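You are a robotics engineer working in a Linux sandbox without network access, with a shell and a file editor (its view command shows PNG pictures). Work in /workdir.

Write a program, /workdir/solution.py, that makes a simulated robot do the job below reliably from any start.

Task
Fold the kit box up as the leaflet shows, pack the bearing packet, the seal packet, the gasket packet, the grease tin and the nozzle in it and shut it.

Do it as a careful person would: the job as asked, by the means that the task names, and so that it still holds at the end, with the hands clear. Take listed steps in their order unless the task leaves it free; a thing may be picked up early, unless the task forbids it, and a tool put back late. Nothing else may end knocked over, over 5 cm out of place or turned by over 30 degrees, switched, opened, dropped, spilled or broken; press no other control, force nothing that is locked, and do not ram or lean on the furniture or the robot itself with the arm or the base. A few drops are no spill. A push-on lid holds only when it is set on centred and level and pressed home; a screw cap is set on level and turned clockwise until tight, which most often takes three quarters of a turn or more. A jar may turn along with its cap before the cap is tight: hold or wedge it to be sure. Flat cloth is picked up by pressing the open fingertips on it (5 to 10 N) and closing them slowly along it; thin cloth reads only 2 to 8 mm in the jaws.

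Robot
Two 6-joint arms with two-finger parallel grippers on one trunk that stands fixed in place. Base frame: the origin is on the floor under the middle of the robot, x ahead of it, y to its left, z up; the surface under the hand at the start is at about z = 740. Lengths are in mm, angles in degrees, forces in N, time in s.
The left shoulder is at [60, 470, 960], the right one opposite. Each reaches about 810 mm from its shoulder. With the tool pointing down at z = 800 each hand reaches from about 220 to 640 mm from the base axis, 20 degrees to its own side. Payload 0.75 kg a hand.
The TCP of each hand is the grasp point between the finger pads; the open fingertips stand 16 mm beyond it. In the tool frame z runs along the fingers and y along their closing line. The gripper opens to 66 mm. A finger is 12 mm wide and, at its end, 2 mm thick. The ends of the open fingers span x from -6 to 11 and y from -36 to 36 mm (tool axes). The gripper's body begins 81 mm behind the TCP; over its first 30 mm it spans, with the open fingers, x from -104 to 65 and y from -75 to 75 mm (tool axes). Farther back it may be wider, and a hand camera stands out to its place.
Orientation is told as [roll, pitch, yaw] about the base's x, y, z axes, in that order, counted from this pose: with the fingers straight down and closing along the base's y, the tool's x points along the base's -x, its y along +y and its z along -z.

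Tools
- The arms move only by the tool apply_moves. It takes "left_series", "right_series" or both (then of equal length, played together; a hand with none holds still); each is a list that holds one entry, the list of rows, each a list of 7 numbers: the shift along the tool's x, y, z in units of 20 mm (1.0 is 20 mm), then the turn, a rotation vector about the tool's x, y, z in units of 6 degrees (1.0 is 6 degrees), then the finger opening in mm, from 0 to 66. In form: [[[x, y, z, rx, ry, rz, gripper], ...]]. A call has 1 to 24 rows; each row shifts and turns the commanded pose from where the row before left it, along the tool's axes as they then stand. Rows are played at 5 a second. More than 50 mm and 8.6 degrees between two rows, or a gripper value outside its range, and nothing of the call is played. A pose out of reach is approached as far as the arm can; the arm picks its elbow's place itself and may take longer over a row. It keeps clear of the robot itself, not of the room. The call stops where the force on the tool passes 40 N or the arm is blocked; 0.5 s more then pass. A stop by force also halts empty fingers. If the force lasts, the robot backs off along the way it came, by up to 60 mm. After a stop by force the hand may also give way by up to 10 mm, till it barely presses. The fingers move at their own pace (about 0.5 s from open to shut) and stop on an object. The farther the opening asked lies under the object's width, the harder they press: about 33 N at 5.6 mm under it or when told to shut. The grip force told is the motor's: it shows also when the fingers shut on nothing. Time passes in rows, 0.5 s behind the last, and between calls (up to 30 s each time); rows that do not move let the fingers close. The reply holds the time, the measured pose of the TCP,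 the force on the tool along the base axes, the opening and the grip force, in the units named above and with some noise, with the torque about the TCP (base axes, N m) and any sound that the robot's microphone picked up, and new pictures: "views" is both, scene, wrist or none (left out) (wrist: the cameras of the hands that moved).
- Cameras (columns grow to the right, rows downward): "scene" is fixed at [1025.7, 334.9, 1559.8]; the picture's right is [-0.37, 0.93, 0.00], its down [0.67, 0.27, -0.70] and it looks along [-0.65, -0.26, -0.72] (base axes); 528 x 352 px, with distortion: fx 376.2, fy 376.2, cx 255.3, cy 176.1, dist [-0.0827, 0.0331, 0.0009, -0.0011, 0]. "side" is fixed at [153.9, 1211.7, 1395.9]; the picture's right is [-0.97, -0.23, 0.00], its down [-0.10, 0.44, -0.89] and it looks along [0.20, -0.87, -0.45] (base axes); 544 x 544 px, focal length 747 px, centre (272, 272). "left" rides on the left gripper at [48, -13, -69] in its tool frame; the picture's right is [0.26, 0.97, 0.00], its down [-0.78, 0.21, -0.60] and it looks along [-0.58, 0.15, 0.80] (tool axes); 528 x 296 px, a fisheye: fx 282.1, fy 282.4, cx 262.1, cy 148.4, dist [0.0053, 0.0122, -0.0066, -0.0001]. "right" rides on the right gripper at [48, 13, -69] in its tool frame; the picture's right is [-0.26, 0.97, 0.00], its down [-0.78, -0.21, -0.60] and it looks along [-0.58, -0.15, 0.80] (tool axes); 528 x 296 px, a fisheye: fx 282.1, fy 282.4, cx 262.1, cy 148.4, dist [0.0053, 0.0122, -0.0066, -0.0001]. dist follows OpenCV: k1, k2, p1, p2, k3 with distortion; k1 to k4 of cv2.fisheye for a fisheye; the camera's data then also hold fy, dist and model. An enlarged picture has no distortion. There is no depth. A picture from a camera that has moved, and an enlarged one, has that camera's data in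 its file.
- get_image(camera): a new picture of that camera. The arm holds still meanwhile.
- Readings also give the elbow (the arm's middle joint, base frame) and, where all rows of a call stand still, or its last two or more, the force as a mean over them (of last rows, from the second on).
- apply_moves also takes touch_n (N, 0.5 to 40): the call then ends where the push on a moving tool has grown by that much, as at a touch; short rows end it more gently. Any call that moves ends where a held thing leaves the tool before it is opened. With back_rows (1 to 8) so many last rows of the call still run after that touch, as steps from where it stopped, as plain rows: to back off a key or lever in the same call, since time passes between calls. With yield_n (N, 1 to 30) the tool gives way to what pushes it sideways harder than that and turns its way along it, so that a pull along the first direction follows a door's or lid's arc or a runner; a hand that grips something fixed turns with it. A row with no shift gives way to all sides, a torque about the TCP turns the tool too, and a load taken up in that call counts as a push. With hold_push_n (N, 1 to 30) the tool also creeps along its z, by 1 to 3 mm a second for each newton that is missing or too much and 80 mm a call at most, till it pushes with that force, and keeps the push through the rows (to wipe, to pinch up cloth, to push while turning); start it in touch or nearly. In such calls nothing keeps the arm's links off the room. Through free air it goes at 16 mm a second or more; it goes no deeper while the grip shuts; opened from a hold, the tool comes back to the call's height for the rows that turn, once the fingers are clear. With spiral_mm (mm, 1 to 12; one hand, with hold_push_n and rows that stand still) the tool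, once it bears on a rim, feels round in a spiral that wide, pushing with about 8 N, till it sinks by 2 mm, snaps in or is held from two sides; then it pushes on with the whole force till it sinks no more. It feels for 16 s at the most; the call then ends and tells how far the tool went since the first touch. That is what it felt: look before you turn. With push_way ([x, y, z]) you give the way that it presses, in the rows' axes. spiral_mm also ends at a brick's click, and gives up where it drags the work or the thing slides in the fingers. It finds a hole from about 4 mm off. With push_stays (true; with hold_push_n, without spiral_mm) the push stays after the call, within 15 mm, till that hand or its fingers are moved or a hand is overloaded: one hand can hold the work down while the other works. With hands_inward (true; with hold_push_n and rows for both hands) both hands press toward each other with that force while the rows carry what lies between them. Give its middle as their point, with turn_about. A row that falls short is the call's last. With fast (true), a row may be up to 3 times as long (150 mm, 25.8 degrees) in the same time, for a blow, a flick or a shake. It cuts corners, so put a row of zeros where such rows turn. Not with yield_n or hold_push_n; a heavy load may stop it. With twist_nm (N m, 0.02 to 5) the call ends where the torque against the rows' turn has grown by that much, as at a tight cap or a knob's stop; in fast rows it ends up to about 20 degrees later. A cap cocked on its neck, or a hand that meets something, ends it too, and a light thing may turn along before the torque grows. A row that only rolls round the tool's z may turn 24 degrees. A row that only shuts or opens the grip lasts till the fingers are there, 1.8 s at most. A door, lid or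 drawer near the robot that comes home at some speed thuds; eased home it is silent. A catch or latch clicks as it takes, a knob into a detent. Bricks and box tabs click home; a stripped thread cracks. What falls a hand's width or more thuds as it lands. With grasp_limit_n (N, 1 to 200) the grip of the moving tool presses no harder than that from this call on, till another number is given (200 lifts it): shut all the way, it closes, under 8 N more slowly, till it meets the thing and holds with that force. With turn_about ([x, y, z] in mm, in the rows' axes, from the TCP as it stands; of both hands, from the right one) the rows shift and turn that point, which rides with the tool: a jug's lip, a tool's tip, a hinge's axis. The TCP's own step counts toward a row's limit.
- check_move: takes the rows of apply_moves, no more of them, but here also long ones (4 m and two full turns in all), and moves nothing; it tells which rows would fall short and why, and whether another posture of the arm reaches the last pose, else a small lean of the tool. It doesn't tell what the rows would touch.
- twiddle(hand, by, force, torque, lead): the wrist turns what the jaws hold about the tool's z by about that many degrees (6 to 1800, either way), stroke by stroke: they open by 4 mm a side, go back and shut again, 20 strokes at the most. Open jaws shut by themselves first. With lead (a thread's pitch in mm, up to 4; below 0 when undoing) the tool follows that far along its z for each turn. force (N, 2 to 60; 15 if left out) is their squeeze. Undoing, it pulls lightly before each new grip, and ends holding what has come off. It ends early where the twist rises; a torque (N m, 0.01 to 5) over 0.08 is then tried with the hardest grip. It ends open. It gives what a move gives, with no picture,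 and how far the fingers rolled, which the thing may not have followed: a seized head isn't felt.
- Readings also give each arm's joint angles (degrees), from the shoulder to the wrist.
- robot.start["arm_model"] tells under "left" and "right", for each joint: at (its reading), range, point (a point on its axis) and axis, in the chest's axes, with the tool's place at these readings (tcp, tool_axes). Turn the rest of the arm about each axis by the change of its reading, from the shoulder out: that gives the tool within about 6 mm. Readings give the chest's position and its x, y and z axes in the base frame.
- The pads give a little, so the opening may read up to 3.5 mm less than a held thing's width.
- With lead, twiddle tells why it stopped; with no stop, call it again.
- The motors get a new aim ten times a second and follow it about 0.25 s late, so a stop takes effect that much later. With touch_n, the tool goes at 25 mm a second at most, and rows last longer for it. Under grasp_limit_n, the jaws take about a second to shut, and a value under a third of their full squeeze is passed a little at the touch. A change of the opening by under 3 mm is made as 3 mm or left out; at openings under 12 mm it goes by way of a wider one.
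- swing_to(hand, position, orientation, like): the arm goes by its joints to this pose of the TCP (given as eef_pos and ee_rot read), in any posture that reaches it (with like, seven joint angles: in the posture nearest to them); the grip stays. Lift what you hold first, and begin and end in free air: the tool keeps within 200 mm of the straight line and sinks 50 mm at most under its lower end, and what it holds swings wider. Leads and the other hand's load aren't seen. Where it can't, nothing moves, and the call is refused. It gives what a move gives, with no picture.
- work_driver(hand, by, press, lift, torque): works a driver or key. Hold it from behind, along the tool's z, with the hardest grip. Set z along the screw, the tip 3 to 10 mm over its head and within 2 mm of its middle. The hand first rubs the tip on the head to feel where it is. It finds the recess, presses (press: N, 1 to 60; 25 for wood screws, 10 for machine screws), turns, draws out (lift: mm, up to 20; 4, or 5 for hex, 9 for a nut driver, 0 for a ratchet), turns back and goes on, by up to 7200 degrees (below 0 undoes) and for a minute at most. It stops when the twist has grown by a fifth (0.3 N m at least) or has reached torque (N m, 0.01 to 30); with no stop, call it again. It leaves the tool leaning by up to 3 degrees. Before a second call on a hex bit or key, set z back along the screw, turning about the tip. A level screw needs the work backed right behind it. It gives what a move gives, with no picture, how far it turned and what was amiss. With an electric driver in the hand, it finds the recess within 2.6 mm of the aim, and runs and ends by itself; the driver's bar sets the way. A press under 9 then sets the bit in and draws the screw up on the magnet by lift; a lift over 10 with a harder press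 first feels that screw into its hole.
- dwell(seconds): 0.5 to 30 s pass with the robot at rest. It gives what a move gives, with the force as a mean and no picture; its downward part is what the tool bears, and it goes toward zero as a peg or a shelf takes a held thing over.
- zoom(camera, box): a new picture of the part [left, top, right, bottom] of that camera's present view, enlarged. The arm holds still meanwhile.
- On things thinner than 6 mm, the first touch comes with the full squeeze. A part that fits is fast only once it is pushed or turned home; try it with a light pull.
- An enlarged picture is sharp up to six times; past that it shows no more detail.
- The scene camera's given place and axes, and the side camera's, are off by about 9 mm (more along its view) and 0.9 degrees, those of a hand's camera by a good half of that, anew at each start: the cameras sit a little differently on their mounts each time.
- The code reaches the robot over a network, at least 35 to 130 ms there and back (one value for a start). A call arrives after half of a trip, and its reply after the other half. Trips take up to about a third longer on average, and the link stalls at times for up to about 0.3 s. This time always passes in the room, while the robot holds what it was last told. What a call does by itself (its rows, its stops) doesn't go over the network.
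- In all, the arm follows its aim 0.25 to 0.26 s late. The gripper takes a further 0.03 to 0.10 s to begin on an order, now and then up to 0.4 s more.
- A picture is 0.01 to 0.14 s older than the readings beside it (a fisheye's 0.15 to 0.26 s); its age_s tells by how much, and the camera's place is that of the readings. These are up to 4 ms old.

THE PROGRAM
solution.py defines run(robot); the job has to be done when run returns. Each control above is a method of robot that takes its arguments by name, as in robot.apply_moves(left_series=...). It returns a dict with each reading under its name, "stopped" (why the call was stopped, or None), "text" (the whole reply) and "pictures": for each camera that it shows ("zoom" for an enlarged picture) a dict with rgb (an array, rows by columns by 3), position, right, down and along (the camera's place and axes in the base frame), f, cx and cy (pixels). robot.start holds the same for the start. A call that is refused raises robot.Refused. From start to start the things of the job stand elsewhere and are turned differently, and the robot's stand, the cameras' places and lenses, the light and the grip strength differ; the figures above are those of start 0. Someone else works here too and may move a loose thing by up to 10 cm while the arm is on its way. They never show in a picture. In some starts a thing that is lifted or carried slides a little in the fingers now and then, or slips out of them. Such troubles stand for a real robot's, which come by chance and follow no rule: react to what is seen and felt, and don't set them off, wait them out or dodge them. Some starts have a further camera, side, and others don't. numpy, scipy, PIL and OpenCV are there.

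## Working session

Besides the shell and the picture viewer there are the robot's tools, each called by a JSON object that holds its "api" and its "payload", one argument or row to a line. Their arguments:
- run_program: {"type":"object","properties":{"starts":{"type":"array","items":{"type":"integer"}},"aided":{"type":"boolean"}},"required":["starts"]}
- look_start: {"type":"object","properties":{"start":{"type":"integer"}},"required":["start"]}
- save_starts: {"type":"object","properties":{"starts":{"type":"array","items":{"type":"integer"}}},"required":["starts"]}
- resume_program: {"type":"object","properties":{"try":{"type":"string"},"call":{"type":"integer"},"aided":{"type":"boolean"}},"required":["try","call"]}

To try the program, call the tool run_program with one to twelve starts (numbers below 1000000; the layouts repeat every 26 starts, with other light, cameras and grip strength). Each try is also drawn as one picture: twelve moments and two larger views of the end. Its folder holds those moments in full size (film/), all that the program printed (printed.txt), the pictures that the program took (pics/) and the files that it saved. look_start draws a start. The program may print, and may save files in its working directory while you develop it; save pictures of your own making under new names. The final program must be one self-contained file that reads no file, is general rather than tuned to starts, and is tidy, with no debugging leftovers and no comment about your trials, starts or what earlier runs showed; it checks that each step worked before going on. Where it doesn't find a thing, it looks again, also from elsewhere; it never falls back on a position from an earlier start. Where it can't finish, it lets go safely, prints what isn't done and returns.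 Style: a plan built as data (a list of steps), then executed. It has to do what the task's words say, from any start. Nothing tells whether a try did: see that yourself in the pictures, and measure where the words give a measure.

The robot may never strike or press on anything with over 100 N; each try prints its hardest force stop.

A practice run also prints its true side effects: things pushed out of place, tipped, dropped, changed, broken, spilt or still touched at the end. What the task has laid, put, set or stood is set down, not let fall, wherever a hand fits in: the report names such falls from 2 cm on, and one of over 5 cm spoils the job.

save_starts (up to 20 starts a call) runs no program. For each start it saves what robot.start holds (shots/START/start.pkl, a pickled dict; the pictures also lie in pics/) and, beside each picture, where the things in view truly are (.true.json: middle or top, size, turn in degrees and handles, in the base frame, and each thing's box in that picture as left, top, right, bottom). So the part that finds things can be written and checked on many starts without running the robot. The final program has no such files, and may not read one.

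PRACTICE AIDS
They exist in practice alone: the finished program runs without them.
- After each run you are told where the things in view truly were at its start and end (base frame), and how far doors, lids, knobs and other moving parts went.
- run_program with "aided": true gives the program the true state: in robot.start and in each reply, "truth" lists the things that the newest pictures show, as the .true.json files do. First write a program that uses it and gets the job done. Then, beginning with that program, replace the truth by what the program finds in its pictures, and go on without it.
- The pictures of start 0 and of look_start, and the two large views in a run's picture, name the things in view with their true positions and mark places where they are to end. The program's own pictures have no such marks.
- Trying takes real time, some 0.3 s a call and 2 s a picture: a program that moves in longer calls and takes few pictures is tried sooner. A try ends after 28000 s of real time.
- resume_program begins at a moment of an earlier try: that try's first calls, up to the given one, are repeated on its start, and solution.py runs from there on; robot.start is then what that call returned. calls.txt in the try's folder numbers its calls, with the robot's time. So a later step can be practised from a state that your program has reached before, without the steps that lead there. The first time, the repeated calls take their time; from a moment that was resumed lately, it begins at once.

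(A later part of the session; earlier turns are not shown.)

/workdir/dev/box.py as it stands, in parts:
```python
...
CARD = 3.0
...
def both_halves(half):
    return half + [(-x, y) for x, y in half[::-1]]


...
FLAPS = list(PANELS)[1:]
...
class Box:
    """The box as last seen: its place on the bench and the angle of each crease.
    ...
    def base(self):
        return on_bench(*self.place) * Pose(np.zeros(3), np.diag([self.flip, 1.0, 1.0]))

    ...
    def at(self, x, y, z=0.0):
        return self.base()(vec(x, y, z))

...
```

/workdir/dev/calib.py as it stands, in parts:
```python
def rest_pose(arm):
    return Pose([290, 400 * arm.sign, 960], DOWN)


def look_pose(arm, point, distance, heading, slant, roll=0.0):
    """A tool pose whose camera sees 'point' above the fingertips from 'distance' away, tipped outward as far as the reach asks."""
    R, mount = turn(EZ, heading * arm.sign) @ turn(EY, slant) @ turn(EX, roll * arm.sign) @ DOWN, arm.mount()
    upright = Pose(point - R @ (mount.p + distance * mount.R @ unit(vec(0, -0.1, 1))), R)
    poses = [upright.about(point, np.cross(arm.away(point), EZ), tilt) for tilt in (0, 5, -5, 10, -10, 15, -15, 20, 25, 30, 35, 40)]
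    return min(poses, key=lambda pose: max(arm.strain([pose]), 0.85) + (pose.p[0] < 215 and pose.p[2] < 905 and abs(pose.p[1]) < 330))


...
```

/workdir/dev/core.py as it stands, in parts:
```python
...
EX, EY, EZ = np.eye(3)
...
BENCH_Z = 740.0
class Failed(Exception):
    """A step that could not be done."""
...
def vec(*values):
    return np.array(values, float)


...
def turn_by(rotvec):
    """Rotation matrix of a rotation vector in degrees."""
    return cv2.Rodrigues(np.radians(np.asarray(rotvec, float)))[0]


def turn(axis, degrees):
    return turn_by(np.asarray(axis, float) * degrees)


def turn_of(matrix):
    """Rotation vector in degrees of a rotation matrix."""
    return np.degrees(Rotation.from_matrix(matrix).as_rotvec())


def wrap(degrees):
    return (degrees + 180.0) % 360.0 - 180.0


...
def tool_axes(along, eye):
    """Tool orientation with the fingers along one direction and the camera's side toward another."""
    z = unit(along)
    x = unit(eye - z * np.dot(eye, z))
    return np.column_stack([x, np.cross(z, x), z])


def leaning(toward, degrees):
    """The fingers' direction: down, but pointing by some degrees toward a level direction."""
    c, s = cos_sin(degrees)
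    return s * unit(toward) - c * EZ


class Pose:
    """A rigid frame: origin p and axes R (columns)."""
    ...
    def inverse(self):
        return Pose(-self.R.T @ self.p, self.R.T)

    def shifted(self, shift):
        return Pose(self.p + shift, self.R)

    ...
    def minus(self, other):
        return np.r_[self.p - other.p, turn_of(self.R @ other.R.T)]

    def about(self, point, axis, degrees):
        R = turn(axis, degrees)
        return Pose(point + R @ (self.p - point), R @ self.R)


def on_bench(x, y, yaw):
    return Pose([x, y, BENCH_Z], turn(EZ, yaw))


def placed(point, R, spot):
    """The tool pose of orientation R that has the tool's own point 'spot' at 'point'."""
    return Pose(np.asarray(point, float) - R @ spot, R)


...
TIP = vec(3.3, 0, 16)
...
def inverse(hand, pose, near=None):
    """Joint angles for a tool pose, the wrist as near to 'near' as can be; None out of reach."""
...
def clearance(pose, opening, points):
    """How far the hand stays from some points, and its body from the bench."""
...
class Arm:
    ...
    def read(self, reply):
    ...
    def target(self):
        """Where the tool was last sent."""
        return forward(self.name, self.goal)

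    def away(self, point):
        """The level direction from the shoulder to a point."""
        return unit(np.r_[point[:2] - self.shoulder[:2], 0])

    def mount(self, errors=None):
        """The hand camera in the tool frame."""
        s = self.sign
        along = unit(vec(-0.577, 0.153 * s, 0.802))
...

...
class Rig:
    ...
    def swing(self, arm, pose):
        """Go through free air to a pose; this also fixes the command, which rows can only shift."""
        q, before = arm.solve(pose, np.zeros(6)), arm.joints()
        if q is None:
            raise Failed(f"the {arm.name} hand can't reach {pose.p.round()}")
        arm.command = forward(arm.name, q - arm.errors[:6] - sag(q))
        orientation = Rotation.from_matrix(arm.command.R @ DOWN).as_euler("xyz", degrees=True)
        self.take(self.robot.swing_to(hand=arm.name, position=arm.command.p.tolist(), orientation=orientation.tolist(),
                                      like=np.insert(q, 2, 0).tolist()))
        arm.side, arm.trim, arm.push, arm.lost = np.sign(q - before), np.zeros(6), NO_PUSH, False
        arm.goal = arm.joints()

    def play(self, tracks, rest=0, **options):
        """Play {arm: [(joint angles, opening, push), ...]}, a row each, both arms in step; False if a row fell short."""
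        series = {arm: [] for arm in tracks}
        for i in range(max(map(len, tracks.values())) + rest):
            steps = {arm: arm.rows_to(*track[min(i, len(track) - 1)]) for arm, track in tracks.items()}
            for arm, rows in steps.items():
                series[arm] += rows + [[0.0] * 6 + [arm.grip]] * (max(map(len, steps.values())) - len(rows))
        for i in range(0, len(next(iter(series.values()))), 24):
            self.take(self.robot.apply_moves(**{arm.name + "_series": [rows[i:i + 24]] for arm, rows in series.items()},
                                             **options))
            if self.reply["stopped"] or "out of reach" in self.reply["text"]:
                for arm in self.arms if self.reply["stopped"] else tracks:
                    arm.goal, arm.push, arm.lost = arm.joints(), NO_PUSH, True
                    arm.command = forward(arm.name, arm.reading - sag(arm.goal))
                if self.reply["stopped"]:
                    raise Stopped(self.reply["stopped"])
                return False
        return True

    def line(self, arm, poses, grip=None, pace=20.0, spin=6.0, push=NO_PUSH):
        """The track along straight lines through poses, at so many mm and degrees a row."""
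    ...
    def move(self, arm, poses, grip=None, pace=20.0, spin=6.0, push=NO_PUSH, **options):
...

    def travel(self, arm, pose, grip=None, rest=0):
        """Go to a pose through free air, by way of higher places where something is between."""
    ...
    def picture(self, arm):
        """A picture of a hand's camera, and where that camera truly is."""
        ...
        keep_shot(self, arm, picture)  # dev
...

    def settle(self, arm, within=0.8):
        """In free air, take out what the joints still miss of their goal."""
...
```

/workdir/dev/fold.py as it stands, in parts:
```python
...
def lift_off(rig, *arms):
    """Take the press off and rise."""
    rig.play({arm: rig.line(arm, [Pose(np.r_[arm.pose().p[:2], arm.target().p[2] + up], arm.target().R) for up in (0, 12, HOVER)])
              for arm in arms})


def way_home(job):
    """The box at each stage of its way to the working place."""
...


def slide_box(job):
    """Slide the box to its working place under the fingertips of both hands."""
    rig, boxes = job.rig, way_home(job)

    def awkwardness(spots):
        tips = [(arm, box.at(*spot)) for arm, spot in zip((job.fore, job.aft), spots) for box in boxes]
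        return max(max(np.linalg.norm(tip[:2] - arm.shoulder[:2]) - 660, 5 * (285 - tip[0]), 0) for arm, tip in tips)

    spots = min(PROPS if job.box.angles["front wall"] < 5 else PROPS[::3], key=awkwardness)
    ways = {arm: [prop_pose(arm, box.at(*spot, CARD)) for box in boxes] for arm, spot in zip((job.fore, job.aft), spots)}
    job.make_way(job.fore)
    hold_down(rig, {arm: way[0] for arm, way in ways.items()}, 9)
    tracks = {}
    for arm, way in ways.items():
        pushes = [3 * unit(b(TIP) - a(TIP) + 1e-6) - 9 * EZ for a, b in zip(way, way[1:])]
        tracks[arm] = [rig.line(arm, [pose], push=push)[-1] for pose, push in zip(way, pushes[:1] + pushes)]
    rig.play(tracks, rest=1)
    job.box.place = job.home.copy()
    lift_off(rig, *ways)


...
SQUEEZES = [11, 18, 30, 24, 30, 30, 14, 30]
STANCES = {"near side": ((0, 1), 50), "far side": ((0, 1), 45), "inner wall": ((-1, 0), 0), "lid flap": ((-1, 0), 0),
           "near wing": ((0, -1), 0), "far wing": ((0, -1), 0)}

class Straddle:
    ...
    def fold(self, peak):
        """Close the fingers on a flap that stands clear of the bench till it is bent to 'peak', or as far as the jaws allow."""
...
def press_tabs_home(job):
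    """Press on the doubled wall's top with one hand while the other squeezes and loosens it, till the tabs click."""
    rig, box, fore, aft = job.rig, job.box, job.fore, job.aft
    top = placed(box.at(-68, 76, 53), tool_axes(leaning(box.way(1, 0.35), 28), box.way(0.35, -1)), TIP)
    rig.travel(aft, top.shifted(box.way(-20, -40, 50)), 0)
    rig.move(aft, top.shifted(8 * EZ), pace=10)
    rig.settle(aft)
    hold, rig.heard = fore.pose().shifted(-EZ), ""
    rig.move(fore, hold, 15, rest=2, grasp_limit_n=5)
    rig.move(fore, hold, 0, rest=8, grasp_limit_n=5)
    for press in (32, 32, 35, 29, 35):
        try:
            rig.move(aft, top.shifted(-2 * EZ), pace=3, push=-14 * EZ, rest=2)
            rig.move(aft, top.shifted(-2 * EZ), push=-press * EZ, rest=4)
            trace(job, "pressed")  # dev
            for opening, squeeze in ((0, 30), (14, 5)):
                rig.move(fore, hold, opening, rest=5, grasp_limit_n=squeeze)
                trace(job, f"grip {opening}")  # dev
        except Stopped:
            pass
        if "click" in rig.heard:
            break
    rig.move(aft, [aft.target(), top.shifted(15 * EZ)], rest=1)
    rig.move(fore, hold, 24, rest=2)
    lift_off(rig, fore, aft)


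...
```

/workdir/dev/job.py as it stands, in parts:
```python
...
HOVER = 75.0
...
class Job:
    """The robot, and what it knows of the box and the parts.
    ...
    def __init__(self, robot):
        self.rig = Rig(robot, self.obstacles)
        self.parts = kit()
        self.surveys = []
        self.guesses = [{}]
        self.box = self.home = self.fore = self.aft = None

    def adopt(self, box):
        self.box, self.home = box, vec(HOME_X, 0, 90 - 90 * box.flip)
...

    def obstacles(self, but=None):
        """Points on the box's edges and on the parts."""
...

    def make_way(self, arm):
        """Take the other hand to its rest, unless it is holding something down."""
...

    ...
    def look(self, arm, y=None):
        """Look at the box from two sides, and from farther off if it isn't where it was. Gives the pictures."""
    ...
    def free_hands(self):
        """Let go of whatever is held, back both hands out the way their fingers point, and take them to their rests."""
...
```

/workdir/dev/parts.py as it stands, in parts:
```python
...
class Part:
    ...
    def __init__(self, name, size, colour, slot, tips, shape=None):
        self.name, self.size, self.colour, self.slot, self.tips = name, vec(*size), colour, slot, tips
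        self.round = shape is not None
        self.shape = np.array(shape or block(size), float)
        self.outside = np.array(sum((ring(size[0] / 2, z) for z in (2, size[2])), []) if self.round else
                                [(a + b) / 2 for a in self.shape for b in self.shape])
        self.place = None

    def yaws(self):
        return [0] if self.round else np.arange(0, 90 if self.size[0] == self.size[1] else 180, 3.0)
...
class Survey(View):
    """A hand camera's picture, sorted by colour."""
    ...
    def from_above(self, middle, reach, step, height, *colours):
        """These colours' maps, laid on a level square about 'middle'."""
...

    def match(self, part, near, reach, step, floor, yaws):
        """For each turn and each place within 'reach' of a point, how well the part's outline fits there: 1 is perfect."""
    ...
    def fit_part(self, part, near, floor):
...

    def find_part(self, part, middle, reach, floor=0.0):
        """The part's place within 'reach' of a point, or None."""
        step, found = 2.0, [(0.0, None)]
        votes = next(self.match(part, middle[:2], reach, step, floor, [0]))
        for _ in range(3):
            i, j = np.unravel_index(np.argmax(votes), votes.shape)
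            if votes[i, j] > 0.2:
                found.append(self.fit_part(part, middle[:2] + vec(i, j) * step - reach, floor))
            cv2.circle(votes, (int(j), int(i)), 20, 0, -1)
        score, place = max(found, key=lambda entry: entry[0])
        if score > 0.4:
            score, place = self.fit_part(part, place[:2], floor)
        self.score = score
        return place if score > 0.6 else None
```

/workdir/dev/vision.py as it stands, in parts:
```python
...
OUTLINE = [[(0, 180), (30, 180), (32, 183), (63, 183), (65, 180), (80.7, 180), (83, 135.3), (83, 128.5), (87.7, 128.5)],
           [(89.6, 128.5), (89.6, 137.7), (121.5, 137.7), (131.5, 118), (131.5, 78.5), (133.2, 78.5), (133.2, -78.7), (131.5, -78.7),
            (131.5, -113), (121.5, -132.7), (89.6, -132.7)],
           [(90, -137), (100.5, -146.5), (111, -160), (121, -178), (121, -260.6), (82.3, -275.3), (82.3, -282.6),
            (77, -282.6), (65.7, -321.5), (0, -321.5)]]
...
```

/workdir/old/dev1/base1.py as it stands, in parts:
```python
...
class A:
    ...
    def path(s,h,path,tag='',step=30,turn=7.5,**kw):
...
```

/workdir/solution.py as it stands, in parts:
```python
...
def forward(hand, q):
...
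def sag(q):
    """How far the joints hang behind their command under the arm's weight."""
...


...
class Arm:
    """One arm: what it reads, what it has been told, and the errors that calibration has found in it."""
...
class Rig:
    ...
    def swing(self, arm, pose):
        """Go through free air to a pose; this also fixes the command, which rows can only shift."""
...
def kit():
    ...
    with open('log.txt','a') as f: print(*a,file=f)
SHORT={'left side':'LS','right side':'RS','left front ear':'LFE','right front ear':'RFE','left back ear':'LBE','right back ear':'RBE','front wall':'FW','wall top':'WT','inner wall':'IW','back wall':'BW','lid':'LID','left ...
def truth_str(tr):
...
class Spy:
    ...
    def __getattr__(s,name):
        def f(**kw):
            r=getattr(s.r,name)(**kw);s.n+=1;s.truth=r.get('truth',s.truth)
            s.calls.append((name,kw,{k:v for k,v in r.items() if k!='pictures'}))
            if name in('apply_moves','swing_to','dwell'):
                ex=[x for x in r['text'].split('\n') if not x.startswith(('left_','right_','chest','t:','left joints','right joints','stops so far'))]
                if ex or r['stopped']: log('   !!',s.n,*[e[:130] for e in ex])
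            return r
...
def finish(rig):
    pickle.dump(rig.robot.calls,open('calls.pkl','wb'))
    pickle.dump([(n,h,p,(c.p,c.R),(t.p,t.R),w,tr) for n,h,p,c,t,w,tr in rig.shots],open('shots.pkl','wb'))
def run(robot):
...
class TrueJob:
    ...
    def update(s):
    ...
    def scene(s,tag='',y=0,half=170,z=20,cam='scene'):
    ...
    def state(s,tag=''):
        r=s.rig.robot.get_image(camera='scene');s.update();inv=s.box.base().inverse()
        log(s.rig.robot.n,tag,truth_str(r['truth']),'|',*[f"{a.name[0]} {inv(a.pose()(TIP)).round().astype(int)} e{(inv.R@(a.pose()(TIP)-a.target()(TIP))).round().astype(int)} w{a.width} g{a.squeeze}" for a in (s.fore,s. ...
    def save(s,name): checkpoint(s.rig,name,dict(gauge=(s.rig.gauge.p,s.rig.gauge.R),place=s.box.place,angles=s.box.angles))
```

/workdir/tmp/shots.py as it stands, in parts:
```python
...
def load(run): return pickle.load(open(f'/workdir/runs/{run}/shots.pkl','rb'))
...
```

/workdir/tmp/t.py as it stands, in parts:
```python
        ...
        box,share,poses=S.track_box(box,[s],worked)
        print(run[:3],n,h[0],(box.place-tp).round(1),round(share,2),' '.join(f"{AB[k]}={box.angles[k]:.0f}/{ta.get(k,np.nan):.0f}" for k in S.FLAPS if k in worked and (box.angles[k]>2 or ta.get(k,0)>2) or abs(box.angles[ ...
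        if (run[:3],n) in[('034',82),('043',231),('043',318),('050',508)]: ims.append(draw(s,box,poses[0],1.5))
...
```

```bash
cd /workdir; python3 - <<'EOF'
import re
p='dev/core.py';s=open(p).read()
s=s.replace('''    def away(self, point):
        """The level direction from the shoulder to a point."""''','''    def eased(self):
        """Where the tool was last sent, but level with that wherever the work has held it."""
        return Pose(np.r_[self.pose().p[:2], self.target().p[2]], self.target().R)

    def away(self, point):
        """The level direction from the shoulder to a point."""''')
open(p,'w').write(s)
p='dev/fold.py';s=open(p).read()
s=s.replace('''    rig.play({arm: rig.line(arm, [Pose(np.r_[arm.pose().p[:2], arm.target().p[2] + up], arm.target().R) for up in (0, 12, HOVER)])
              for arm in arms})''','''    rig.play({arm: rig.line(arm, [arm.eased().shifted(up * EZ) for up in (0, 12, HOVER)]) for arm in arms})''')
s=s.replace('hold, rig.heard = fore.pose().shifted(-EZ), ""','hold, rig.heard = fore.eased(), ""')
open(p,'w').write(s)
p='dev/parts.py';s=open(p).read()
i=s.index('    def find_part(');
s=s[:i]+'''    def find_part(self, part, middle, reach, floor=0.0):
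        """How well the part fits at the best place within 'reach' of a point, and that place."""
        step, found = 2.0, [(0.0, None)]
        votes = next(self.match(part, middle[:2], reach, step, floor, [0]))
        for _ in range(3):
            i, j = np.unravel_index(np.argmax(votes), votes.shape)
            if votes[i, j] > 0.2:
                found.append(self.fit_part(part, middle[:2] + vec(i, j) * step - reach, floor))
            cv2.circle(votes, (int(j), int(i)), 20, 0, -1)
        score, place = max(found, key=lambda entry: entry[0])
        return self.fit_part(part, place[:2], floor) if score > 0.4 else (score, place)
'''
s=s.replace('''        self.place = None

    def yaws''','''        self.place, self.packed = None, False

    def yaws''')
open(p,'w').write(s)
EOF
cat > dev/pack.py <<'EOF'


# ---------------------------------------------------------------- handling the parts

SURVEY = [(400, 330, 0), (620, 330, -10), (420, 480, 20), (400, 170, -20), (420, 480, -60)]
CARRY = 38.0
GENTLE = 8.0


def arm_for(job, part):
    return job.rig.left if part.place[1] > 0 else job.rig.right


def survey(job, arm):
    """Pictures of the bench on this arm's side, one after the other."""
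    job.make_way(arm)
    for x, y, heading in SURVEY:
        job.rig.travel(arm, look_pose(arm, vec(x, y * arm.sign, BENCH_Z), 400, heading, -8), 66, rest=1)
        job.surveys.append(Survey(*job.rig.picture(arm), arm.fingers))
        yield job.surveys[-1]


def find_parts(job, *names):
    """Look over the bench for these parts, or for all, first with the arm on whose side they were."""
    parts = [job.parts[name] for name in names or job.parts]
    scores = dict.fromkeys(parts, 0.6)
    for arm in sorted(job.rig.arms, key=lambda arm: bool(names) and arm is not arm_for(job, parts[0])):
        for view in survey(job, arm):
            for part in parts:
                score, place = view.find_part(part, vec(480, 320 * arm.sign), 280) if scores[part] < 0.88 else (0, None)
                if score > scores[part]:
                    scores[part], part.place = score, place
            if names and min(scores.values()) > 0.75:
                return
    log_parts(job, scores)  # dev
    if min(scores.values()) <= 0.6:
        raise Failed(f"the {min(scores, key=scores.get).name} isn't to be seen")


def hover_pose(grasp, back=75):
    return grasp.shifted(grasp.R @ vec(20, 0, -back))


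def grasps(job, arm, part):
    """The ways to take a part, the most upright and easy first: the tool's pose and the part's width between the fingers."""
    found, others = [], job.obstacles(part)
    for heading, skew in ([(heading, 0) for heading in range(0, 360, 15)] if part.round else
                          [(heading, skew) for heading in range(0, 360, 90) for skew in (0, -10, 10, -20, 20)]):
        eye, width = turn(EZ, part.place[2] + heading + skew) @ EX, part.size[int(heading % 180 == 0)]
        for tilt in range(0, 49, 6):
            point = vec(*part.place[:2], BENCH_Z + part.tips + tilt / 12) - eye * tilt / 8
            grasp = placed(point, tool_axes(leaning(-eye, tilt), eye), TIP)
            strain = arm.strain([grasp, hover_pose(grasp), grasp.shifted(CARRY * EZ)])
            if strain < 1.02:
                cramped = max(8 - clearance(grasp, 66, others), 0)
                found.append((tilt + 3 * abs(skew) * width / 40 + 8 * max(strain, 0.5) + 8 * cramped + 5 * (eye @ arm.away(point) + 1),
                              grasp, width))
                break
    if not found:
        raise Failed(f"the {part.name} is out of reach")
    return [entry[1:] for entry in sorted(found, key=lambda entry: entry[0])]


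def tilt_of(pose):
    return np.degrees(np.arccos(np.clip(-pose.R[2, 2], -1, 1)))


def holds(arm, width):
    return width - 7 < arm.width < width + 4 and arm.squeeze > 1.5


def come_to(job, arm, part, fits):
    """Bring the open hand over a part, looking at it on the way till it stays where it was seen. Gives the grasp and the width."""
    rig, looks = job.rig, 0
    for _ in range(8):
        choices = grasps(job, arm, part)
        grasp, width = next((choice for choice in choices if fits(*choice)), choices[0])
        if looks == 2:
            return grasp, width
        if looks:
            rig.travel(arm, hover_pose(grasp, part.size[2] + 18), 66, rest=1)
        else:
            rig.travel(arm, hover_pose(grasp), 66, rest=1)
        score, place = Survey(*rig.picture(arm), arm.fingers).find_part(part, part.place, 24 if looks else 120)
        log_close(job, part, score, place)  # dev
        if score > 0.72:
            looks, part.place = (looks + 1) * (np.linalg.norm(place[:2] - part.place[:2]) < 20), place
        elif looks:
            looks = 0
        else:
            find_parts(job, part.name)
            if arm_for(job, part) is not arm:
                break
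    raise Failed(f"the {part.name} isn't where it was")


def take(job, arm, part, fits=lambda grasp, width: True):
    """Take a part by its sides; a grasp that 'fits' is preferred. Gives the tool's pose on it and the width held."""
    rig = job.rig
    job.make_way(arm)
    grasp, width = come_to(job, arm, part, fits)
    along, depth = grasp.R[:, 2], (part.size[2] - part.tips) / -grasp.R[2, 2]
    rig.move(arm, grasp.shifted(-(depth + 10) * along), 66, pace=12)
    rig.settle(arm)
    for stage in (grasp.shifted(-max(depth - 8, 0) * along), grasp):
        rig.move(arm, stage, pace=6, rest=1)
        if arm.pose().p[2] > stage.p[2] + 4.5:
            raise Failed(f"a finger has come down on the {part.name}")
    rig.settle(arm, 1.2)
    grasp = arm.pose()
    rig.move(arm, arm.target(), 0, rest=3, grasp_limit_n=GENTLE)
    log("   took", part.name, width, arm.width, arm.squeeze, "tilt", round(tilt_of(grasp)))  # dev
    if not holds(arm, width):
        raise Failed(f"the {part.name} isn't between the fingers")
    return grasp, width


def carrying_way(job, arm, part, grasp, goal, vias):
    """Poses that take a held part to over 'goal' by way of level points, no higher than what it passes asks."""
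    corners = np.array([grasp.p[:2], *vias, goal.p[:2]])
    lengths = np.r_[0, np.cumsum(np.linalg.norm(np.diff(corners, axis=0), axis=1))] + 1e-6 * np.arange(len(corners))
    spin = (turn_of(goal.R @ grasp.R.T), turn_of(goal.R @ grasp.R.T) * (1 - 360 / (np.linalg.norm(turn_of(goal.R @ grasp.R.T)) + 1e-6)))
    others, radius, ways = job.obstacles(part), np.hypot(*part.size[:2]) / 2, []
    for rotation in spin:
        way, heights = [], []
        for share in np.linspace(0, 1, int(max(lengths[-1] / 15, np.linalg.norm(rotation) / 6)) + 2):
            spot = [np.interp(share * lengths[-1], lengths, corners[:, k]) for k in (0, 1)]
            pose = Pose(np.r_[spot, grasp.p[2]], turn_by(rotation * share) @ grasp.R)
            under = others[np.linalg.norm(others[:, :2] - spot, axis=1) < radius + 12, 2] - BENCH_Z + 10
            height = max([CARRY, *under])
            while clearance(pose.shifted(height * EZ), arm.width, others) < 8 and height < 200:
                height += 5
            way.append(pose)
            heights.append(height)
        heights = ndimage.maximum_filter1d(heights, 3)
        heights = np.minimum(np.maximum.accumulate(heights), np.maximum.accumulate(heights[::-1])[::-1])
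        ways.append([within_reach(arm, pose.shifted(height * EZ)) for pose, height in zip(way, heights)])
    return min(ways, key=lambda way: max(arm.strain(way), 1.05) + len(way) / 1000)


def within_reach(arm, pose):
    """The pose, tipped outward about the fingertips as far as the reach asks."""
    poses = [pose.about(pose(TIP), np.cross(arm.away(pose.p), EZ), tilt) for tilt in range(0, 21, 2)]
    return next((each for each in poses if np.linalg.norm(each.p - 200 * each.R[:, 2] - arm.shoulder) < 597), pose)


def carry(job, arm, part, grasp, width, goal, vias=()):
    """Take a held part to where the tool's pose is 'goal', set it down and let go; if the way is blocked, put it back."""
    rig, way, goal = job.rig, [grasp] + carrying_way(job, arm, part, grasp, goal, vias), within_reach(arm, goal)
    log("   carry", len(way), "top", round(max(pose.p[2] for pose in way) - grasp.p[2]), "tilt", round(tilt_of(goal)))  # dev
    trouble = None
    try:
        rig.move(arm, way[1:], pace=16)
        rig.settle(arm, 1.2)
    except Failed as stop:
        trouble, goal = stop, grasp
    if not holds(arm, width):
        part.place[:2] = arm.pose().p[:2]
        raise Failed(f"the {part.name} has slipped from the fingers")
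    if trouble:
        passed = int(np.argmin([np.linalg.norm(pose.p - arm.pose().p) for pose in way]))
        rig.move(arm, way[max(passed, 1):0:-1], pace=16)
    part.place = np.r_[(goal * grasp.inverse())(vec(*part.place[:2], BENCH_Z))[:2], part.place[2] + turn_of(goal.R @ grasp.R.T)[2]]
    rig.move(arm, goal.shifted(10 * EZ), pace=10)
    rig.settle(arm, 1.5)
    rig.move(arm, goal, pace=4, rest=1)
    log("   set", part.name, (arm.pose().p - goal.p).round(1), arm.width, arm.squeeze)  # dev
    rig.move(arm, arm.target(), min(width + 9, 66), rest=3)
    rig.move(arm, arm.target().shifted(-(part.size[2] + 40) * arm.target().R[:, 2]), pace=10)
    if trouble:
        raise trouble


def in_the_way(job, spot, margin=0.0):
    """Whether a part that stands here would be in the way of the box or of the hands that fold it."""
    point = vec(*spot[:2], BENCH_Z)
    x, y, _ = np.abs(Box(job.home).base().inverse()(point) + (0, 30, 0)) - margin
    if (x < 215 and y < 318) or (x < 130 and y < 375 and Box(job.home).base().inverse()(point)[1] < 0):
        return True
    outline = np.array(both_halves(sum(OUTLINE, [])), "f4")
    return any(cv2.pointPolygonTest(outline, tuple(box.base().inverse()(point)[:2]), True) > -55 - margin for box in way_home(job))


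def free_spot(job, arm, part):
    """The nearest place for a part that is on bare bench, out of the way, in easy reach and apart from the others."""
    spots = [vec(x, y * arm.sign) for x in range(340, 581, 15) for y in range(300, 541, 15)]
    others = [other.place[:2] for other in job.parts.values() if other is not part]
    for apart in (95, 75):
        for spot in sorted(spots, key=lambda spot: np.linalg.norm(spot - part.place[:2])):
            if (np.linalg.norm(spot - arm.shoulder[:2]) < 530 and min(np.linalg.norm(spot - other) for other in others) > apart
                    and not in_the_way(job, spot, 12)
                    and max(view.from_above(spot, 44, 4.0, 0, "bench")[0].mean() for view in job.surveys) > 0.93):
                return spot
    raise Failed(f"there is no free place for the {part.name}")


def set_aside(job, part):
    """Move a part to a free place."""
    arm = arm_for(job, part)
    free_spot(job, arm, part)
    grasp, width = take(job, arm, part)
    point, spot = vec(*part.place[:2], BENCH_Z), vec(*free_spot(job, arm, part), BENCH_Z)
    goals = [grasp.about(point, EZ, degrees).shifted(spot - point) for degrees in range(-90, 91, 10)]
    if tilt_of(grasp) < 4:
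        goal = min(goals, key=lambda goal: max(arm.strain([goal]), 0.6) + (goal.R[:, 0] @ arm.away(spot)) / 10)
    else:
        goal = min(goals, key=lambda goal: max(arm.strain([goal]), 0.8) + np.linalg.norm(goal.minus(grasp)[3:]) / 200)
    carry(job, arm, part, grasp, width, goal)


def clear_bench(job):
    """Move the parts that are in the way of the folding."""
    for _ in range(3):
        moving = [part for part in job.parts.values() if in_the_way(job, part.place)]
        if not moving:
            return
        for part in sorted(moving, key=lambda part: -abs(part.place[1])):
            set_aside(job, part)
        find_parts(job)
    raise Failed("the parts stay in the way")


def slot_of(job, part):
    return job.box.at(part.slot[0], part.slot[1] * job.box.flip, CARD)


def seen_in_box(job, part, shots):
    """Whether these pictures show the part standing inside the box; notes its place."""
    score, place = max((Survey(*shot).find_part(part, job.box.at(0, 0), 80, CARD) for shot in shots), key=lambda entry: entry[0])
    log_close(job, part, score, place)  # dev
    if score > 0.45 and np.all(np.abs(job.box.base().inverse()(vec(*place[:2], BENCH_Z))[:2]) < (64, 56)):
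        part.place, part.packed = place, True
    return part.packed


def pack(job, name):
    """Set a part down in its place in the box, and see that it stands there."""
    part, box = job.parts[name], job.box
    if job.retrying and seen_in_box(job, part, job.look(job.fore, 0)):
        return
    arm = arm_for(job, part)
    if tilt_of(grasps(job, arm, part)[0][0]) > 7:
        set_aside(job, part)
    grasp, width = take(job, arm, part, lambda grasp, width: tilt_of(grasp) < 7 and width == part.size[1])
    point, slot = vec(*part.place[:2], BENCH_Z), slot_of(job, part)
    eye = box.way(0, arm.sign * box.flip) if part.round else box.way(-1, 0)
    spin = np.degrees(np.arctan2(eye[1], eye[0]) - np.arctan2(grasp.R[1, 0], grasp.R[0, 0]))
    x, y, _ = box.base().inverse()(point)
    vias = [box.at(*via)[:2] for via in ((150, -310), (145, -150)) if y < via[1] and x < 145]
    carry(job, arm, part, grasp, width, grasp.about(point, EZ, spin).shifted(slot - point), vias)
    if not seen_in_box(job, part, job.look(arm, 0)):
        raise Failed(f"the {name} isn't in the box")
EOF
cat > dev/plan.py <<'EOF'


# ---------------------------------------------------------------- the plan

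def rest(job):
    for arm in job.rig.arms:
        job.rig.travel(arm, rest_pose(arm))


PLAN = [
    ("find the blank", find_blank_first),
    ("learn the arms' errors from it", calibrate),
    ("find the parts", find_parts),
    ("clear the working place", clear_bench),
    ("slide the blank there", centre_box),
    ("fold the near side up", raise_flap, "near side", 160, 80),
    ("crease the far side", break_far_crease),
    ("fold the far side up", raise_flap, "far side", 160, 80),
    ("stand the near side upright again", raise_flap, "near side", 160, 79),
    ("fold the front ears in", fold_ears, "front", 68),
    ("fold the back ears in", fold_ears, "back", 83),
    ("crease the inner wall", raise_flap, "inner wall", 115, 50),
    ("fold the front wall up", raise_front_wall),
    ("fold the wall top and the inner wall down till the tabs click", lock_front_wall),
    ("crease the lid flap", raise_flap, "lid flap", 160, 83),
    ("crease the near wing", raise_flap, "near wing", 165, 87),
    ("crease the far wing", raise_flap, "far wing", 165, 87),
    ("fold the back wall up", raise_back_wall),
    ("pack the bearing packet", pack, "bearing packet"),
    ("pack the seal packet", pack, "seal packet"),
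    ("pack the gasket packet", pack, "gasket packet"),
    ("pack the grease tin", pack, "grease tin"),
    ("pack the nozzle", pack, "nozzle"),
    ("shut the lid", shut_lid),
    ("take the hands clear", rest),
]
TRIES = 4


def attempt(job, words, step, *arguments):
    """Do one step; after a mishap let go, look at the box afresh and try again. False if it can't be done."""
    for tries in range(TRIES):
        try:
            job.retrying = tries > 0
            if job.retrying:
                job.free_hands()
                if job.calibrated:
                    job.look(job.fore, -50)
            step(job, *arguments)
            return True
        except (Failed, job.rig.robot.Refused) as trouble:
            print(f"{words}: {trouble}")
            log("TROUBLE", job.rig.robot.n, words, "-", trouble)  # dev
    return False


def run(robot):
    job = Job(robot)
    for number, step in enumerate(PLAN):
        if skip_step(job, number): continue  # dev
        if not attempt(job, *step):
            job.free_hands()
            print("Not done: " + "; ".join(words for words, *_ in PLAN[number:]))
            return
    print("The box is folded, packed and shut.")
EOF
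cat > dev/devkit.py <<'EOF'


# ---------------------------------------------------------------- DEV ONLY
import pickle, time, os, traceback
np.set_printoptions(precision=1, suppress=True, linewidth=220)
RESUME = None; STOP_AT = 99; TRACE = True; HOOKS = {}
def log(*a):
    with open('log.txt','a') as f: print(*a,file=f)
AB={n:''.join(w[0] for w in n.split()).upper() for n in FLAPS};AB.update({'front wall':'FW','far wing':'Fw','near wing':'Nw','lid':'LID','lid flap':'FL'})
def own_name(n,flip):
    a,b=('far','near')[::flip];return n.replace('lid wing','wing').replace('left',a).replace('right',b)
class Spy:
    def __init__(s,robot): s.r=robot;s.start=robot.start;s.Refused=robot.Refused;s.n=0;s.truth=robot.start.get('truth');s.known={t['name']:t for t in s.truth or []};s.shots=[];s.gauge=None;s.fresh={}
    def __getattr__(s,name):
        def f(**kw):
            s.n+=1
            try: r=getattr(s.r,name)(**kw)
            except s.Refused as e: log('   REFUSED',s.n,name,str(e)[:200]);raise
            if r.get('truth'):
                s.truth=r['truth'];s.known.update({t['name']:t for t in s.truth});s.fresh.update({t['name']:s.n for t in s.truth})
            if name in('apply_moves','swing_to','dwell'):
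                ex=[x for x in r['text'].split('\n') if not x.startswith(('left_','right_','chest','t:','left joints','right joints','stops so far'))]
                if ex or r['stopped']: log('   !!',s.n,*[e[:120] for e in ex])
            return r
        return f
def true_frame(spy):
    t=spy.known['kit box'];return on_bench(t['centre'][0],t['centre'][1],t['yaw']+180)
def true_place(spy):
    b=spy.gauge*true_frame(spy);return vec(b.p[0],b.p[1],np.degrees(np.arctan2(b.R[1,0],b.R[0,0])))
def true_angles(job,since):
    spy=job.rig.robot;return {own_name(n[8:],job.box.flip):t['now'] for n,t in spy.known.items() if 'now' in t and spy.fresh.get(n,0)>=since}
def keep_shot(rig,arm,picture):
    c=arm.pose()*arm.mount();rig.robot.shots.append((rig.robot.n,arm.name,{k:v for k,v in picture.items() if k!='rgb'},cv2.imencode('.png',picture['rgb'])[1],(c.p,c.R),dict(rig.robot.known)))
def log_look(job,arm,best,count):
    spy=job.rig.robot;box,share=best;worked=set(job.guesses[0])
    spy.shots.append(('look',spy.n,count,job.box.place.copy(),dict(job.box.angles),job.guesses))
    if not spy.known: return log(spy.n,'look',arm.name[0],box.place.round(),round(share,2),*[f'{AB[k]}={box.angles[k]:.0f}' for k in FLAPS if k in worked or abs(box.angles[k]-job.box.angles[k])>4])
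    ta=true_angles(job,spy.n-5);e=box.place-true_place(spy);e[2]=wrap(e[2])
    log(spy.n,'look',arm.name[0],box.place.round().astype(int),'e',e.round(1),round(share,2),'WIDE'*(count>2),*[f"{AB[k]}={box.angles[k]:.0f}/{ta.get(k,np.nan):.0f}"+'!'*int(abs(box.angles[k]-ta.get(k,box.angles[k]))>6) for k in FLAPS if k in worked or abs(box.angles[k]-ta.get(k,job.box.angles[k]))>4])
def part_error(job,part,place):
    spy=job.rig.robot
    if place is None or part.name not in spy.known: return ''
    t=spy.known[part.name];return (place[:2]-spy.gauge(t['centre'])[:2]).round().astype(int),*(['tilt',t['tilt']] if t.get('tilt',0)>5 else [])
def log_parts(job,scores):
    log(job.rig.robot.n,'parts',*[f"{p.name[:4]} {None if p.place is None else p.place[:2].round().astype(int)} {s:.2f} {' '.join(map(str,part_error(job,p,p.place)))};" for p,s in scores.items()])
def log_close(job,part,score,place):
    log(job.rig.robot.n,'see',part.name[:4],None if place is None else place.round().astype(int),round(float(score),2),*part_error(job,part,place))
def trace(job,tag):
    spy=job.rig.robot
    if not spy.known or not TRACE: return
    spy.get_image(camera='scene');ta=true_angles(job,spy.n);inv=Box(true_place(spy)).base().inverse()
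    log(spy.n,' ~',tag,true_place(spy).round().astype(int),*[f'{AB[k]}={v:.0f}' for k,v in sorted(ta.items()) if abs(v)>2],'|',*[f"{a.name[0]} {inv(a.pose()(TIP)).round().astype(int)} e{(inv.R@(a.pose()(TIP)-a.target()(TIP))).round().astype(int)} w{a.width} g{a.squeeze}" for a in (job.fore,job.aft) if a.pose().p[2]<950])
def plain(v): return ('Pose',v.p,v.R) if isinstance(v,Pose) else v
def unplain(v): return Pose(*v[1:]) if isinstance(v,tuple) and len(v)==3 and isinstance(v[0],str) else v
def checkpoint(job,number):
    rig=job.rig;rig.take(rig.robot.dwell(seconds=0.5));spy=rig.robot
    st=dict(arms={a.name:{k:plain(v) for k,v in a.__dict__.items()} for a in rig.arms},n=spy.n,gauge=plain(spy.gauge),known=spy.known,place=job.box.place,angles=job.box.angles,guesses=job.guesses,
        parts={n:(p.place,p.packed) for n,p in job.parts.items()},surveys=[(dict(v.lens,rgb=v.rgb),plain(v.pose)) for v in job.surveys[-10:]])
    pickle.dump(st,open(f'ck{number}.pkl','wb'))
def restore(job,path):
    st=pickle.load(open(path,'rb'));rig=job.rig;spy=rig.robot
    for a in rig.arms: a.__dict__.update({k:unplain(v) for k,v in st['arms'][a.name].items()})
    spy.n,spy.gauge,spy.known=st['n'],unplain(st['gauge']),st['known'] if spy.known else {}
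    job.adopt(Box(st['place'],st['angles']));job.guesses=st['guesses'];job.calibrated=True
    for n,(pl,pk) in st['parts'].items(): job.parts[n].place,job.parts[n].packed=pl,pk
    job.surveys=[Survey(p,unplain(c),rig.left.fingers) for p,c in st['surveys']]
T0=time.time()
def skip_step(job,number):
    spy=job.rig.robot
    if RESUME and number<=RESUME[1]:
        if number==RESUME[1]: restore(job,f'/workdir/runs/{RESUME[0]}/ck{number}.pkl');log('RESUMED',*RESUME);HOOKS.get(number,lambda job:0)(job)
        return number<RESUME[1]
    if number>STOP_AT: return True
    if number==2 and spy.known: spy.gauge=on_bench(*job.box.place)*true_frame(spy).inverse()
    if number>=2: checkpoint(job,number)
    if number==STOP_AT: log('STOP',number,'call',spy.n);return True
    log(f'== {number} @{spy.n} {time.time()-T0:.0f}s',PLAN[number][0]);HOOKS.get(number,lambda job:0)(job)
real_run=run
def run(robot):
    spy=Spy(robot)
    try: real_run(spy)
    except Exception: log(traceback.format_exc());print('EXCEPTION')
    log(f'END @{spy.n} {time.time()-T0:.0f}s cpu {time.process_time():.0f}')
    pickle.dump(spy.shots,open('shots.pkl','wb'))
EOF
python3 - <<'EOF'
p='/workdir/dev/job.py';s=open(p).read()
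s=s.replace("        self.box = self.home = self.fore = self.aft = None\n","        self.box = self.home = self.fore = self.aft = None\n        self.calibrated = self.retrying = False\n")
open(p,'w').write(s)
p='/workdir/dev/calib.py';s=open(p).read()
s=s.rstrip('\n')+"\n    job.calibrated = True\n"
open(p,'w').write(s)
EOF
cat > dev/build.sh <<'EOF'
#!/bin/bash
# usage: build.sh ["python lines appended"]
cd /workdir; cat dev/core.py dev/box.py dev/vision.py dev/track.py dev/parts.py dev/job.py dev/calib.py dev/fold.py dev/pack.py dev/plan.py dev/devkit.py > solution.py; echo "$1" >> solution.py; python3 -m py_compile solution.py
EOF
dev/build.sh; python3 -m pyflakes solution.py 2>/dev/null | head; wc solution.py; cat tmp/dry.py
```

```text
  2018  12559 102693 solution.py
# dry run of solution.py's experiment with a kinematic mock: python3 tmp/dry.py <run> <call>
import sys,os,pickle,importlib.util,numpy as np,copy
os.makedirs('/tmp/dry',exist_ok=True);os.chdir('/tmp/dry')
if os.path.exists('log.txt'): os.remove('log.txt')
sp=importlib.util.spec_from_file_location('S','/workdir/solution.py');S=importlib.util.module_from_spec(sp);sp.loader.exec_module(S)
run,call=sys.argv[1],int(sys.argv[2])
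lines=open(f'/workdir/runs/{run}/log.txt').read()
calls=pickle.load(open(f'/workdir/runs/{run}/calls.pkl','rb'))
import glob
cks=[pickle.load(open(f,'rb')) for f in glob.glob(f'/workdir/runs/{run}/ck_*.pkl')];ck=[c for c in cks if c[3]==call][0]
class Mock:
    Refused=RuntimeError
    def __init__(s):
        s.cmd={h:S.Pose(*ck[0][h]['command']) for h in('left','right')};s.w={h:ck[0][h]['width'] for h in s.cmd};s.q={}
        s.truth=[c[2]['truth'] for c in calls if c[2].get('truth')][-1];s.start=s.reply()
    def reply(s):
        r=dict(text='',stopped=None,truth=s.truth,pictures={k:ck[1] for k in('scene','left','right','zoom')})
        for h,c in s.cmd.items():
            q=S.inverse(h,c,s.q.get(h))
            if q is None: print('MOCK: command out of reach',h,c.p.round());q=s.q[h]
            else: q=q+S.sag(q)
            s.q[h]=q;P=S.forward(h,q)
            r.update({h+'_joint angles':np.insert(q,2,0),h+'_eef_pos':P.p,h+'_ee_rot':S.Rotation.from_matrix(P.R@S.DOWN).as_euler('xyz',degrees=True),h+'_width':s.w[h],h+'_gripper_force':9,h+'_wrist_force':[0,0,0]})
        return r
    def apply_moves(s,**k):
        for h in s.cmd:
            for row in k.get(h+'_series',[[]])[0]:
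                c=s.cmd[h];s.cmd[h]=S.Pose(c.p+c.R@np.array(row[:3])*20,c.R@S.turn_by(np.array(row[3:6])*6));s.w[h]=row[6];assert 0<=row[6]<=66
        return s.reply()
    def swing_to(s,hand,position,orientation,like): s.cmd[hand]=S.Pose(position,S.Rotation.from_euler('xyz',orientation,degrees=True).as_matrix()@S.DOWN);return s.reply()
    def __getattr__(s,n): return lambda **k:s.reply()
S.TrueJob.update=lambda s:None
def rf(job,arm,name,eye,along,peak):
    job.box.place=job.home+off
    h=S.Straddle(job.rig,arm,job.box,name,job.box.way(*eye),along);h.lift(11);job.box.angles[name]=40
    h=S.Straddle(job.rig,arm,job.box,name,job.box.way(*eye),along);h.fold(peak);job.box.angles[name]=65;job.look(arm,name);print(name,'slant',h.slant,'press',h.press)
S.raise_flap=rf;off=np.array([float(v) for v in sys.argv[3:6]] or [0,0,0])
def cb(job): job.box.place=job.home+off
S.centre_box=cb
import itertools;cnt=itertools.count();rt=S.Arm.rows_to
def rows_to(s,q,*a):
    if (q[4]<14 or np.abs(q-s.goal).max()>22) and next(cnt)%12==0: print('MOCK: wrist',s.name,q.round(),S.forward(s.name,q).p.round())
    return rt(s,q,*a)
S.Arm.rows_to=rows_to
S.run(Mock())
t=open('log.txt').read();i=t.find('Traceback');print('DRY OK' if i<0 else '\n'.join(l[:150] for l in t[i:].split('\n') if not l.strip().startswith(('~','^')))[-900:])
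```

```bash
cd /workdir; cat > tmp/dry.py <<'EOF'
# kinematic dry run: python3 tmp/dry.py layout...
import sys,os,pickle,importlib.util,numpy as np,glob,json,traceback,time
os.makedirs('/tmp/dry',exist_ok=True);os.chdir('/tmp/dry')
sp=importlib.util.spec_from_file_location('S','/workdir/solution.py');S=importlib.util.module_from_spec(sp);sp.loader.exec_module(S)
class Mock:
    class Refused(Exception): pass
    def __init__(s):
        s.cmd={h:S.Pose([330,300*k,980],S.DOWN) for h,k in(('left',1),('right',-1))};s.w={h:66 for h in s.cmd};s.q={};s.floor=0;s.rows=0;s.start=s.reply()
    def reply(s):
        r=dict(text='click',stopped=None,pictures={k:{} for k in('scene','left','right','zoom')})
        for h,c in s.cmd.items():
            q=S.inverse(h,c,s.q.get(h))
            if q is None: S.log('MOCK: command out of reach',h,c.p.round());q=s.q[h]
            else: q=q+S.sag(q)
            s.q[h]=q;P=S.forward(h,q)
            r.update({h+'_joint angles':np.insert(q,2,0),h+'_eef_pos':P.p,h+'_ee_rot':S.Rotation.from_matrix(P.R@S.DOWN).as_euler('xyz',degrees=True),h+'_width':max(s.w[h],7),h+'_gripper_force':9,h+'_wrist_force':[0,0,0]})
        return r
    def apply_moves(s,**k):
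        for h in s.cmd:
            for row in k.get(h+'_series',[[]])[0]:
                c=s.cmd[h];s.cmd[h]=S.Pose(c.p+c.R@np.array(row[:3])*20,c.R@S.turn_by(np.array(row[3:6])*6));s.w[h]=row[6];assert 0<=row[6]<=66;s.rows+=1
        return s.reply()
    def swing_to(s,hand,position,orientation,like): s.cmd[hand]=S.Pose(position,S.Rotation.from_euler('xyz',orientation,degrees=True).as_matrix()@S.DOWN);return s.reply()
    def __getattr__(s,n): return lambda **k:s.reply()
S.JOINT_FRICTION*=0;S.keep_shot=lambda *a:0;S.checkpoint=lambda *a:0;S.holds=lambda *a:True;S.Sight=lambda *a:0;S.log_look=lambda *a:0
def track(box,sights,worked,reach,swing):
    for (n,*_) in worked:
        if n.endswith(('side','wing','flap')) and box.angles[n]>=65 and box.angles[n]<80: box.angles[n]=83 if 'side' in n else 88
        if n=='inner wall' and box.angles[n]>=65: box.angles[n]=59
    box.place=box.place+RNG.normal(size=3)*(5,5,.7)
    return box,1.0
S.track_box=track
class Sv:
    def __init__(s,*a): pass
    def find_part(s,part,m,reach,floor=0): return .9,(TR[part.name] if part.place is None else part.place).copy()
    def from_above(s,*a): return [np.ones(3)]
S.Survey=Sv
rt=S.Arm.rows_to;warn=[0]
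def rows_to(s,q,*a):
    P=S.forward(s.name,q)
    if q[4]<12 or np.abs(q-s.goal).max()>25 or (P.p[0]<250 and P.p[2]<840 and abs(P.p[1])<330):
        warn[0]+=1
        if warn[0]%10==1: S.log('MOCK: wrist/platform',s.name,q.round(),P.p.round())
    return rt(s,q,*a)
S.Arm.rows_to=rows_to
def first(job):
    for a in job.rig.arms: job.rig.swing(a,S.rest_pose(a))
    job.adopt(S.Box(TR['kit box']));job.calibrated=True
S.PLAN[0]=('a',first);S.PLAN[1]=('b',lambda job:0);S.TRIES=1
for L in sys.argv[1:]:
    RNG=np.random.default_rng(int(L));TR={}
    for f in glob.glob(f'/workdir/shots/{L}/pics/*.true.json'):
        for t in json.load(open(f))['things']:
            if 'yaw' in t or 'centre' in t: TR[t['name']]=np.r_[t['centre'][:2],S.wrap(t.get('yaw',0)+(180 if t['name']=='kit box' else 90 if 'gasket' in t['name'] else 0))]
    for n in S.kit(): TR.setdefault(n,S.vec(480,400 if 'pack' in n else -420,0))
    if os.path.exists('log.txt'): os.remove('log.txt')
    m=Mock();t0=time.time();S.run(m);t=open('log.txt').read();i=t.find('Traceback');os.replace('log.txt',f'log{L}.txt')
    step='';out=[]
    for l in t.split('\n'):
        if l.startswith('=='): step=l.split()[1]
        if any(k in l for k in('MOCK','TROUBLE','tight')) and sum(o.startswith(step+':') for o in out)<2: out.append(step+':'+l.strip()[:130])
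    print(L,t.split('\n')[-2],'rows',m.rows,'tops',[l.split()[3]+'/'+l.split()[5] for l in t.split('\n') if l.startswith('   carry')],*out,sep='\n  ' if out else ' ')
    if i>=0: print('\n'.join(l[:150] for l in t[i:].split('\n') if not l.strip().startswith(('~','^')))[-700:])
EOF
python3 tmp/dry.py 0
```

```text
Traceback (most recent call last):
  File "/workdir/tmp/dry.py", line 54, in <module>
    if 'yaw' in t or 'centre' in t: TR[t['name']]=np.r_[t['centre'][:2],S.wrap(t.get('yaw',0)+(180 if t['name']=='kit box' else 90 if 'gasket' in t['name'] else 0))]
                                                        ~^^^^^^^^^^
KeyError: 'centre'
```

```bash
cd /workdir; sed -i "s/if 'yaw' in t or 'centre' in t:/if 'centre' in t:/" tmp/dry.py; python3 tmp/dry.py 0; python3 -c "
import json,glob
for t in json.load(open(glob.glob('shots/0/pics/*scene.true.json')[0]))['things']: print({k:v for k,v in t.items() if k!='box'})" | cut -c1-200 | head -12
```

```text
fold the near side up: the left hand can't reach [333.  46. 761.]
Not done: fold the near side up; crease the far side; fold the far side up; stand the near side upright again; fold the front ears in; fold the back ears in; crease the inner wall; fold the front wall up; fold the wall top and the inner wall down till the tabs click; crease the lid flap; crease the near wing; crease the far wing; fold the back wall up; pack the bearing packet; pack the seal packet; pack the gasket packet; pack the grease tin; pack the nozzle; shut the lid; take the hands clear
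0
  END @86 1s cpu 1
  rows
  651
  tops
  ['38/0']
  5:TROUBLE 82 fold the near side up - the left hand can't reach [333.  46. 761.]
{'name': 'kit box', 'centre': [395.0, 81.0, 741.0], 'size': [173.0, 163.0, 3.0], 'yaw': -178.0, 'tilt': 0, 'foot_top_z': [740.0, 743.0]}
{'name': 'bearing packet', 'centre': [542.0, 337.0, 754.0], 'size': [46.0, 46.0, 28.0], 'yaw': 144.0, 'tilt': 0, 'foot_top_z': [740.0, 768.0]}
{'name': 'kit box inside', 'top': [395.0, 80.0, 743.0], 'size': [146.0, 126.0], 'yaw': -178.0}
{'name': 'seal packet', 'centre': [380.0, 363.0, 753.0], 'size': [40.0, 40.0, 26.0], 'yaw': 2.0, 'tilt': 0, 'foot_top_z': [740.0, 766.0]}
{'name': 'gasket packet', 'centre': [480.0, 474.0, 749.0], 'size': [52.0, 36.0, 18.0], 'yaw': 61.0, 'tilt': 0, 'foot_top_z': [740.0, 758.0]}
{'name': 'grease tin', 'centre': [295.0, -305.0, 751.0], 'size': [43.0, 43.0, 22.0], 'yaw': -36.0, 'tilt': 0, 'foot_top_z': [740.0, 762.0]}
{'name': 'nozzle', 'centre': [463.0, -413.0, 755.0], 'size': [34.0, 34.0, 30.0], 'yaw': -95.0, 'tilt': 0, 'foot_top_z': [740.0, 770.0]}
{'name': 'kit box back wall', 'centre': [398.0, -24.0, 741.0], 'moves': 'turns', 'axis': [-1.0, -0.03, 0.0], 'pivot': [398.0, 0.0, 741.0], 'now': -0.0, 'shut_open': [90.0, 0.0]}
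{'name': 'kit box right back ear', 'centre': [288.0, -26.0, 741.0], 'handles': [[293.0, -46.0, 741.0]], 'moves': 'turns', 'axis': [-1.0, -0.03, 0.0], 'pivot': [287.0, 0.0, 741.0], 'now': 0.0, 'shut_op
{'name': 'kit box lid', 'centre': [401.0, -124.0, 741.0], 'moves': 'turns', 'axis': [-1.0, -0.03, 0.0], 'pivot': [399.0, -47.0, 741.0], 'now': 0.0, 'shut_open': [90.0, 0.0]}
{'name': 'kit box right lid wing', 'centre': [301.0, -130.0, 741.0], 'handles': [[289.0, -141.0, 741.0]], 'moves': 'turns', 'axis': [-0.03, 1.0, 0.0], 'pivot': [319.0, -126.0, 741.0], 'now': 0.0, 'shu
{'name': 'kit box inner wall', 'centre': [391.0, 240.0, 741.0], 'handles': [[390.0, 255.0, 741.0]], 'moves': 'turns', 'axis': [1.0, 0.03, 0.0], 'pivot': [391.0, 217.0, 741.0], 'now': 0.0, 'shut_open':
```

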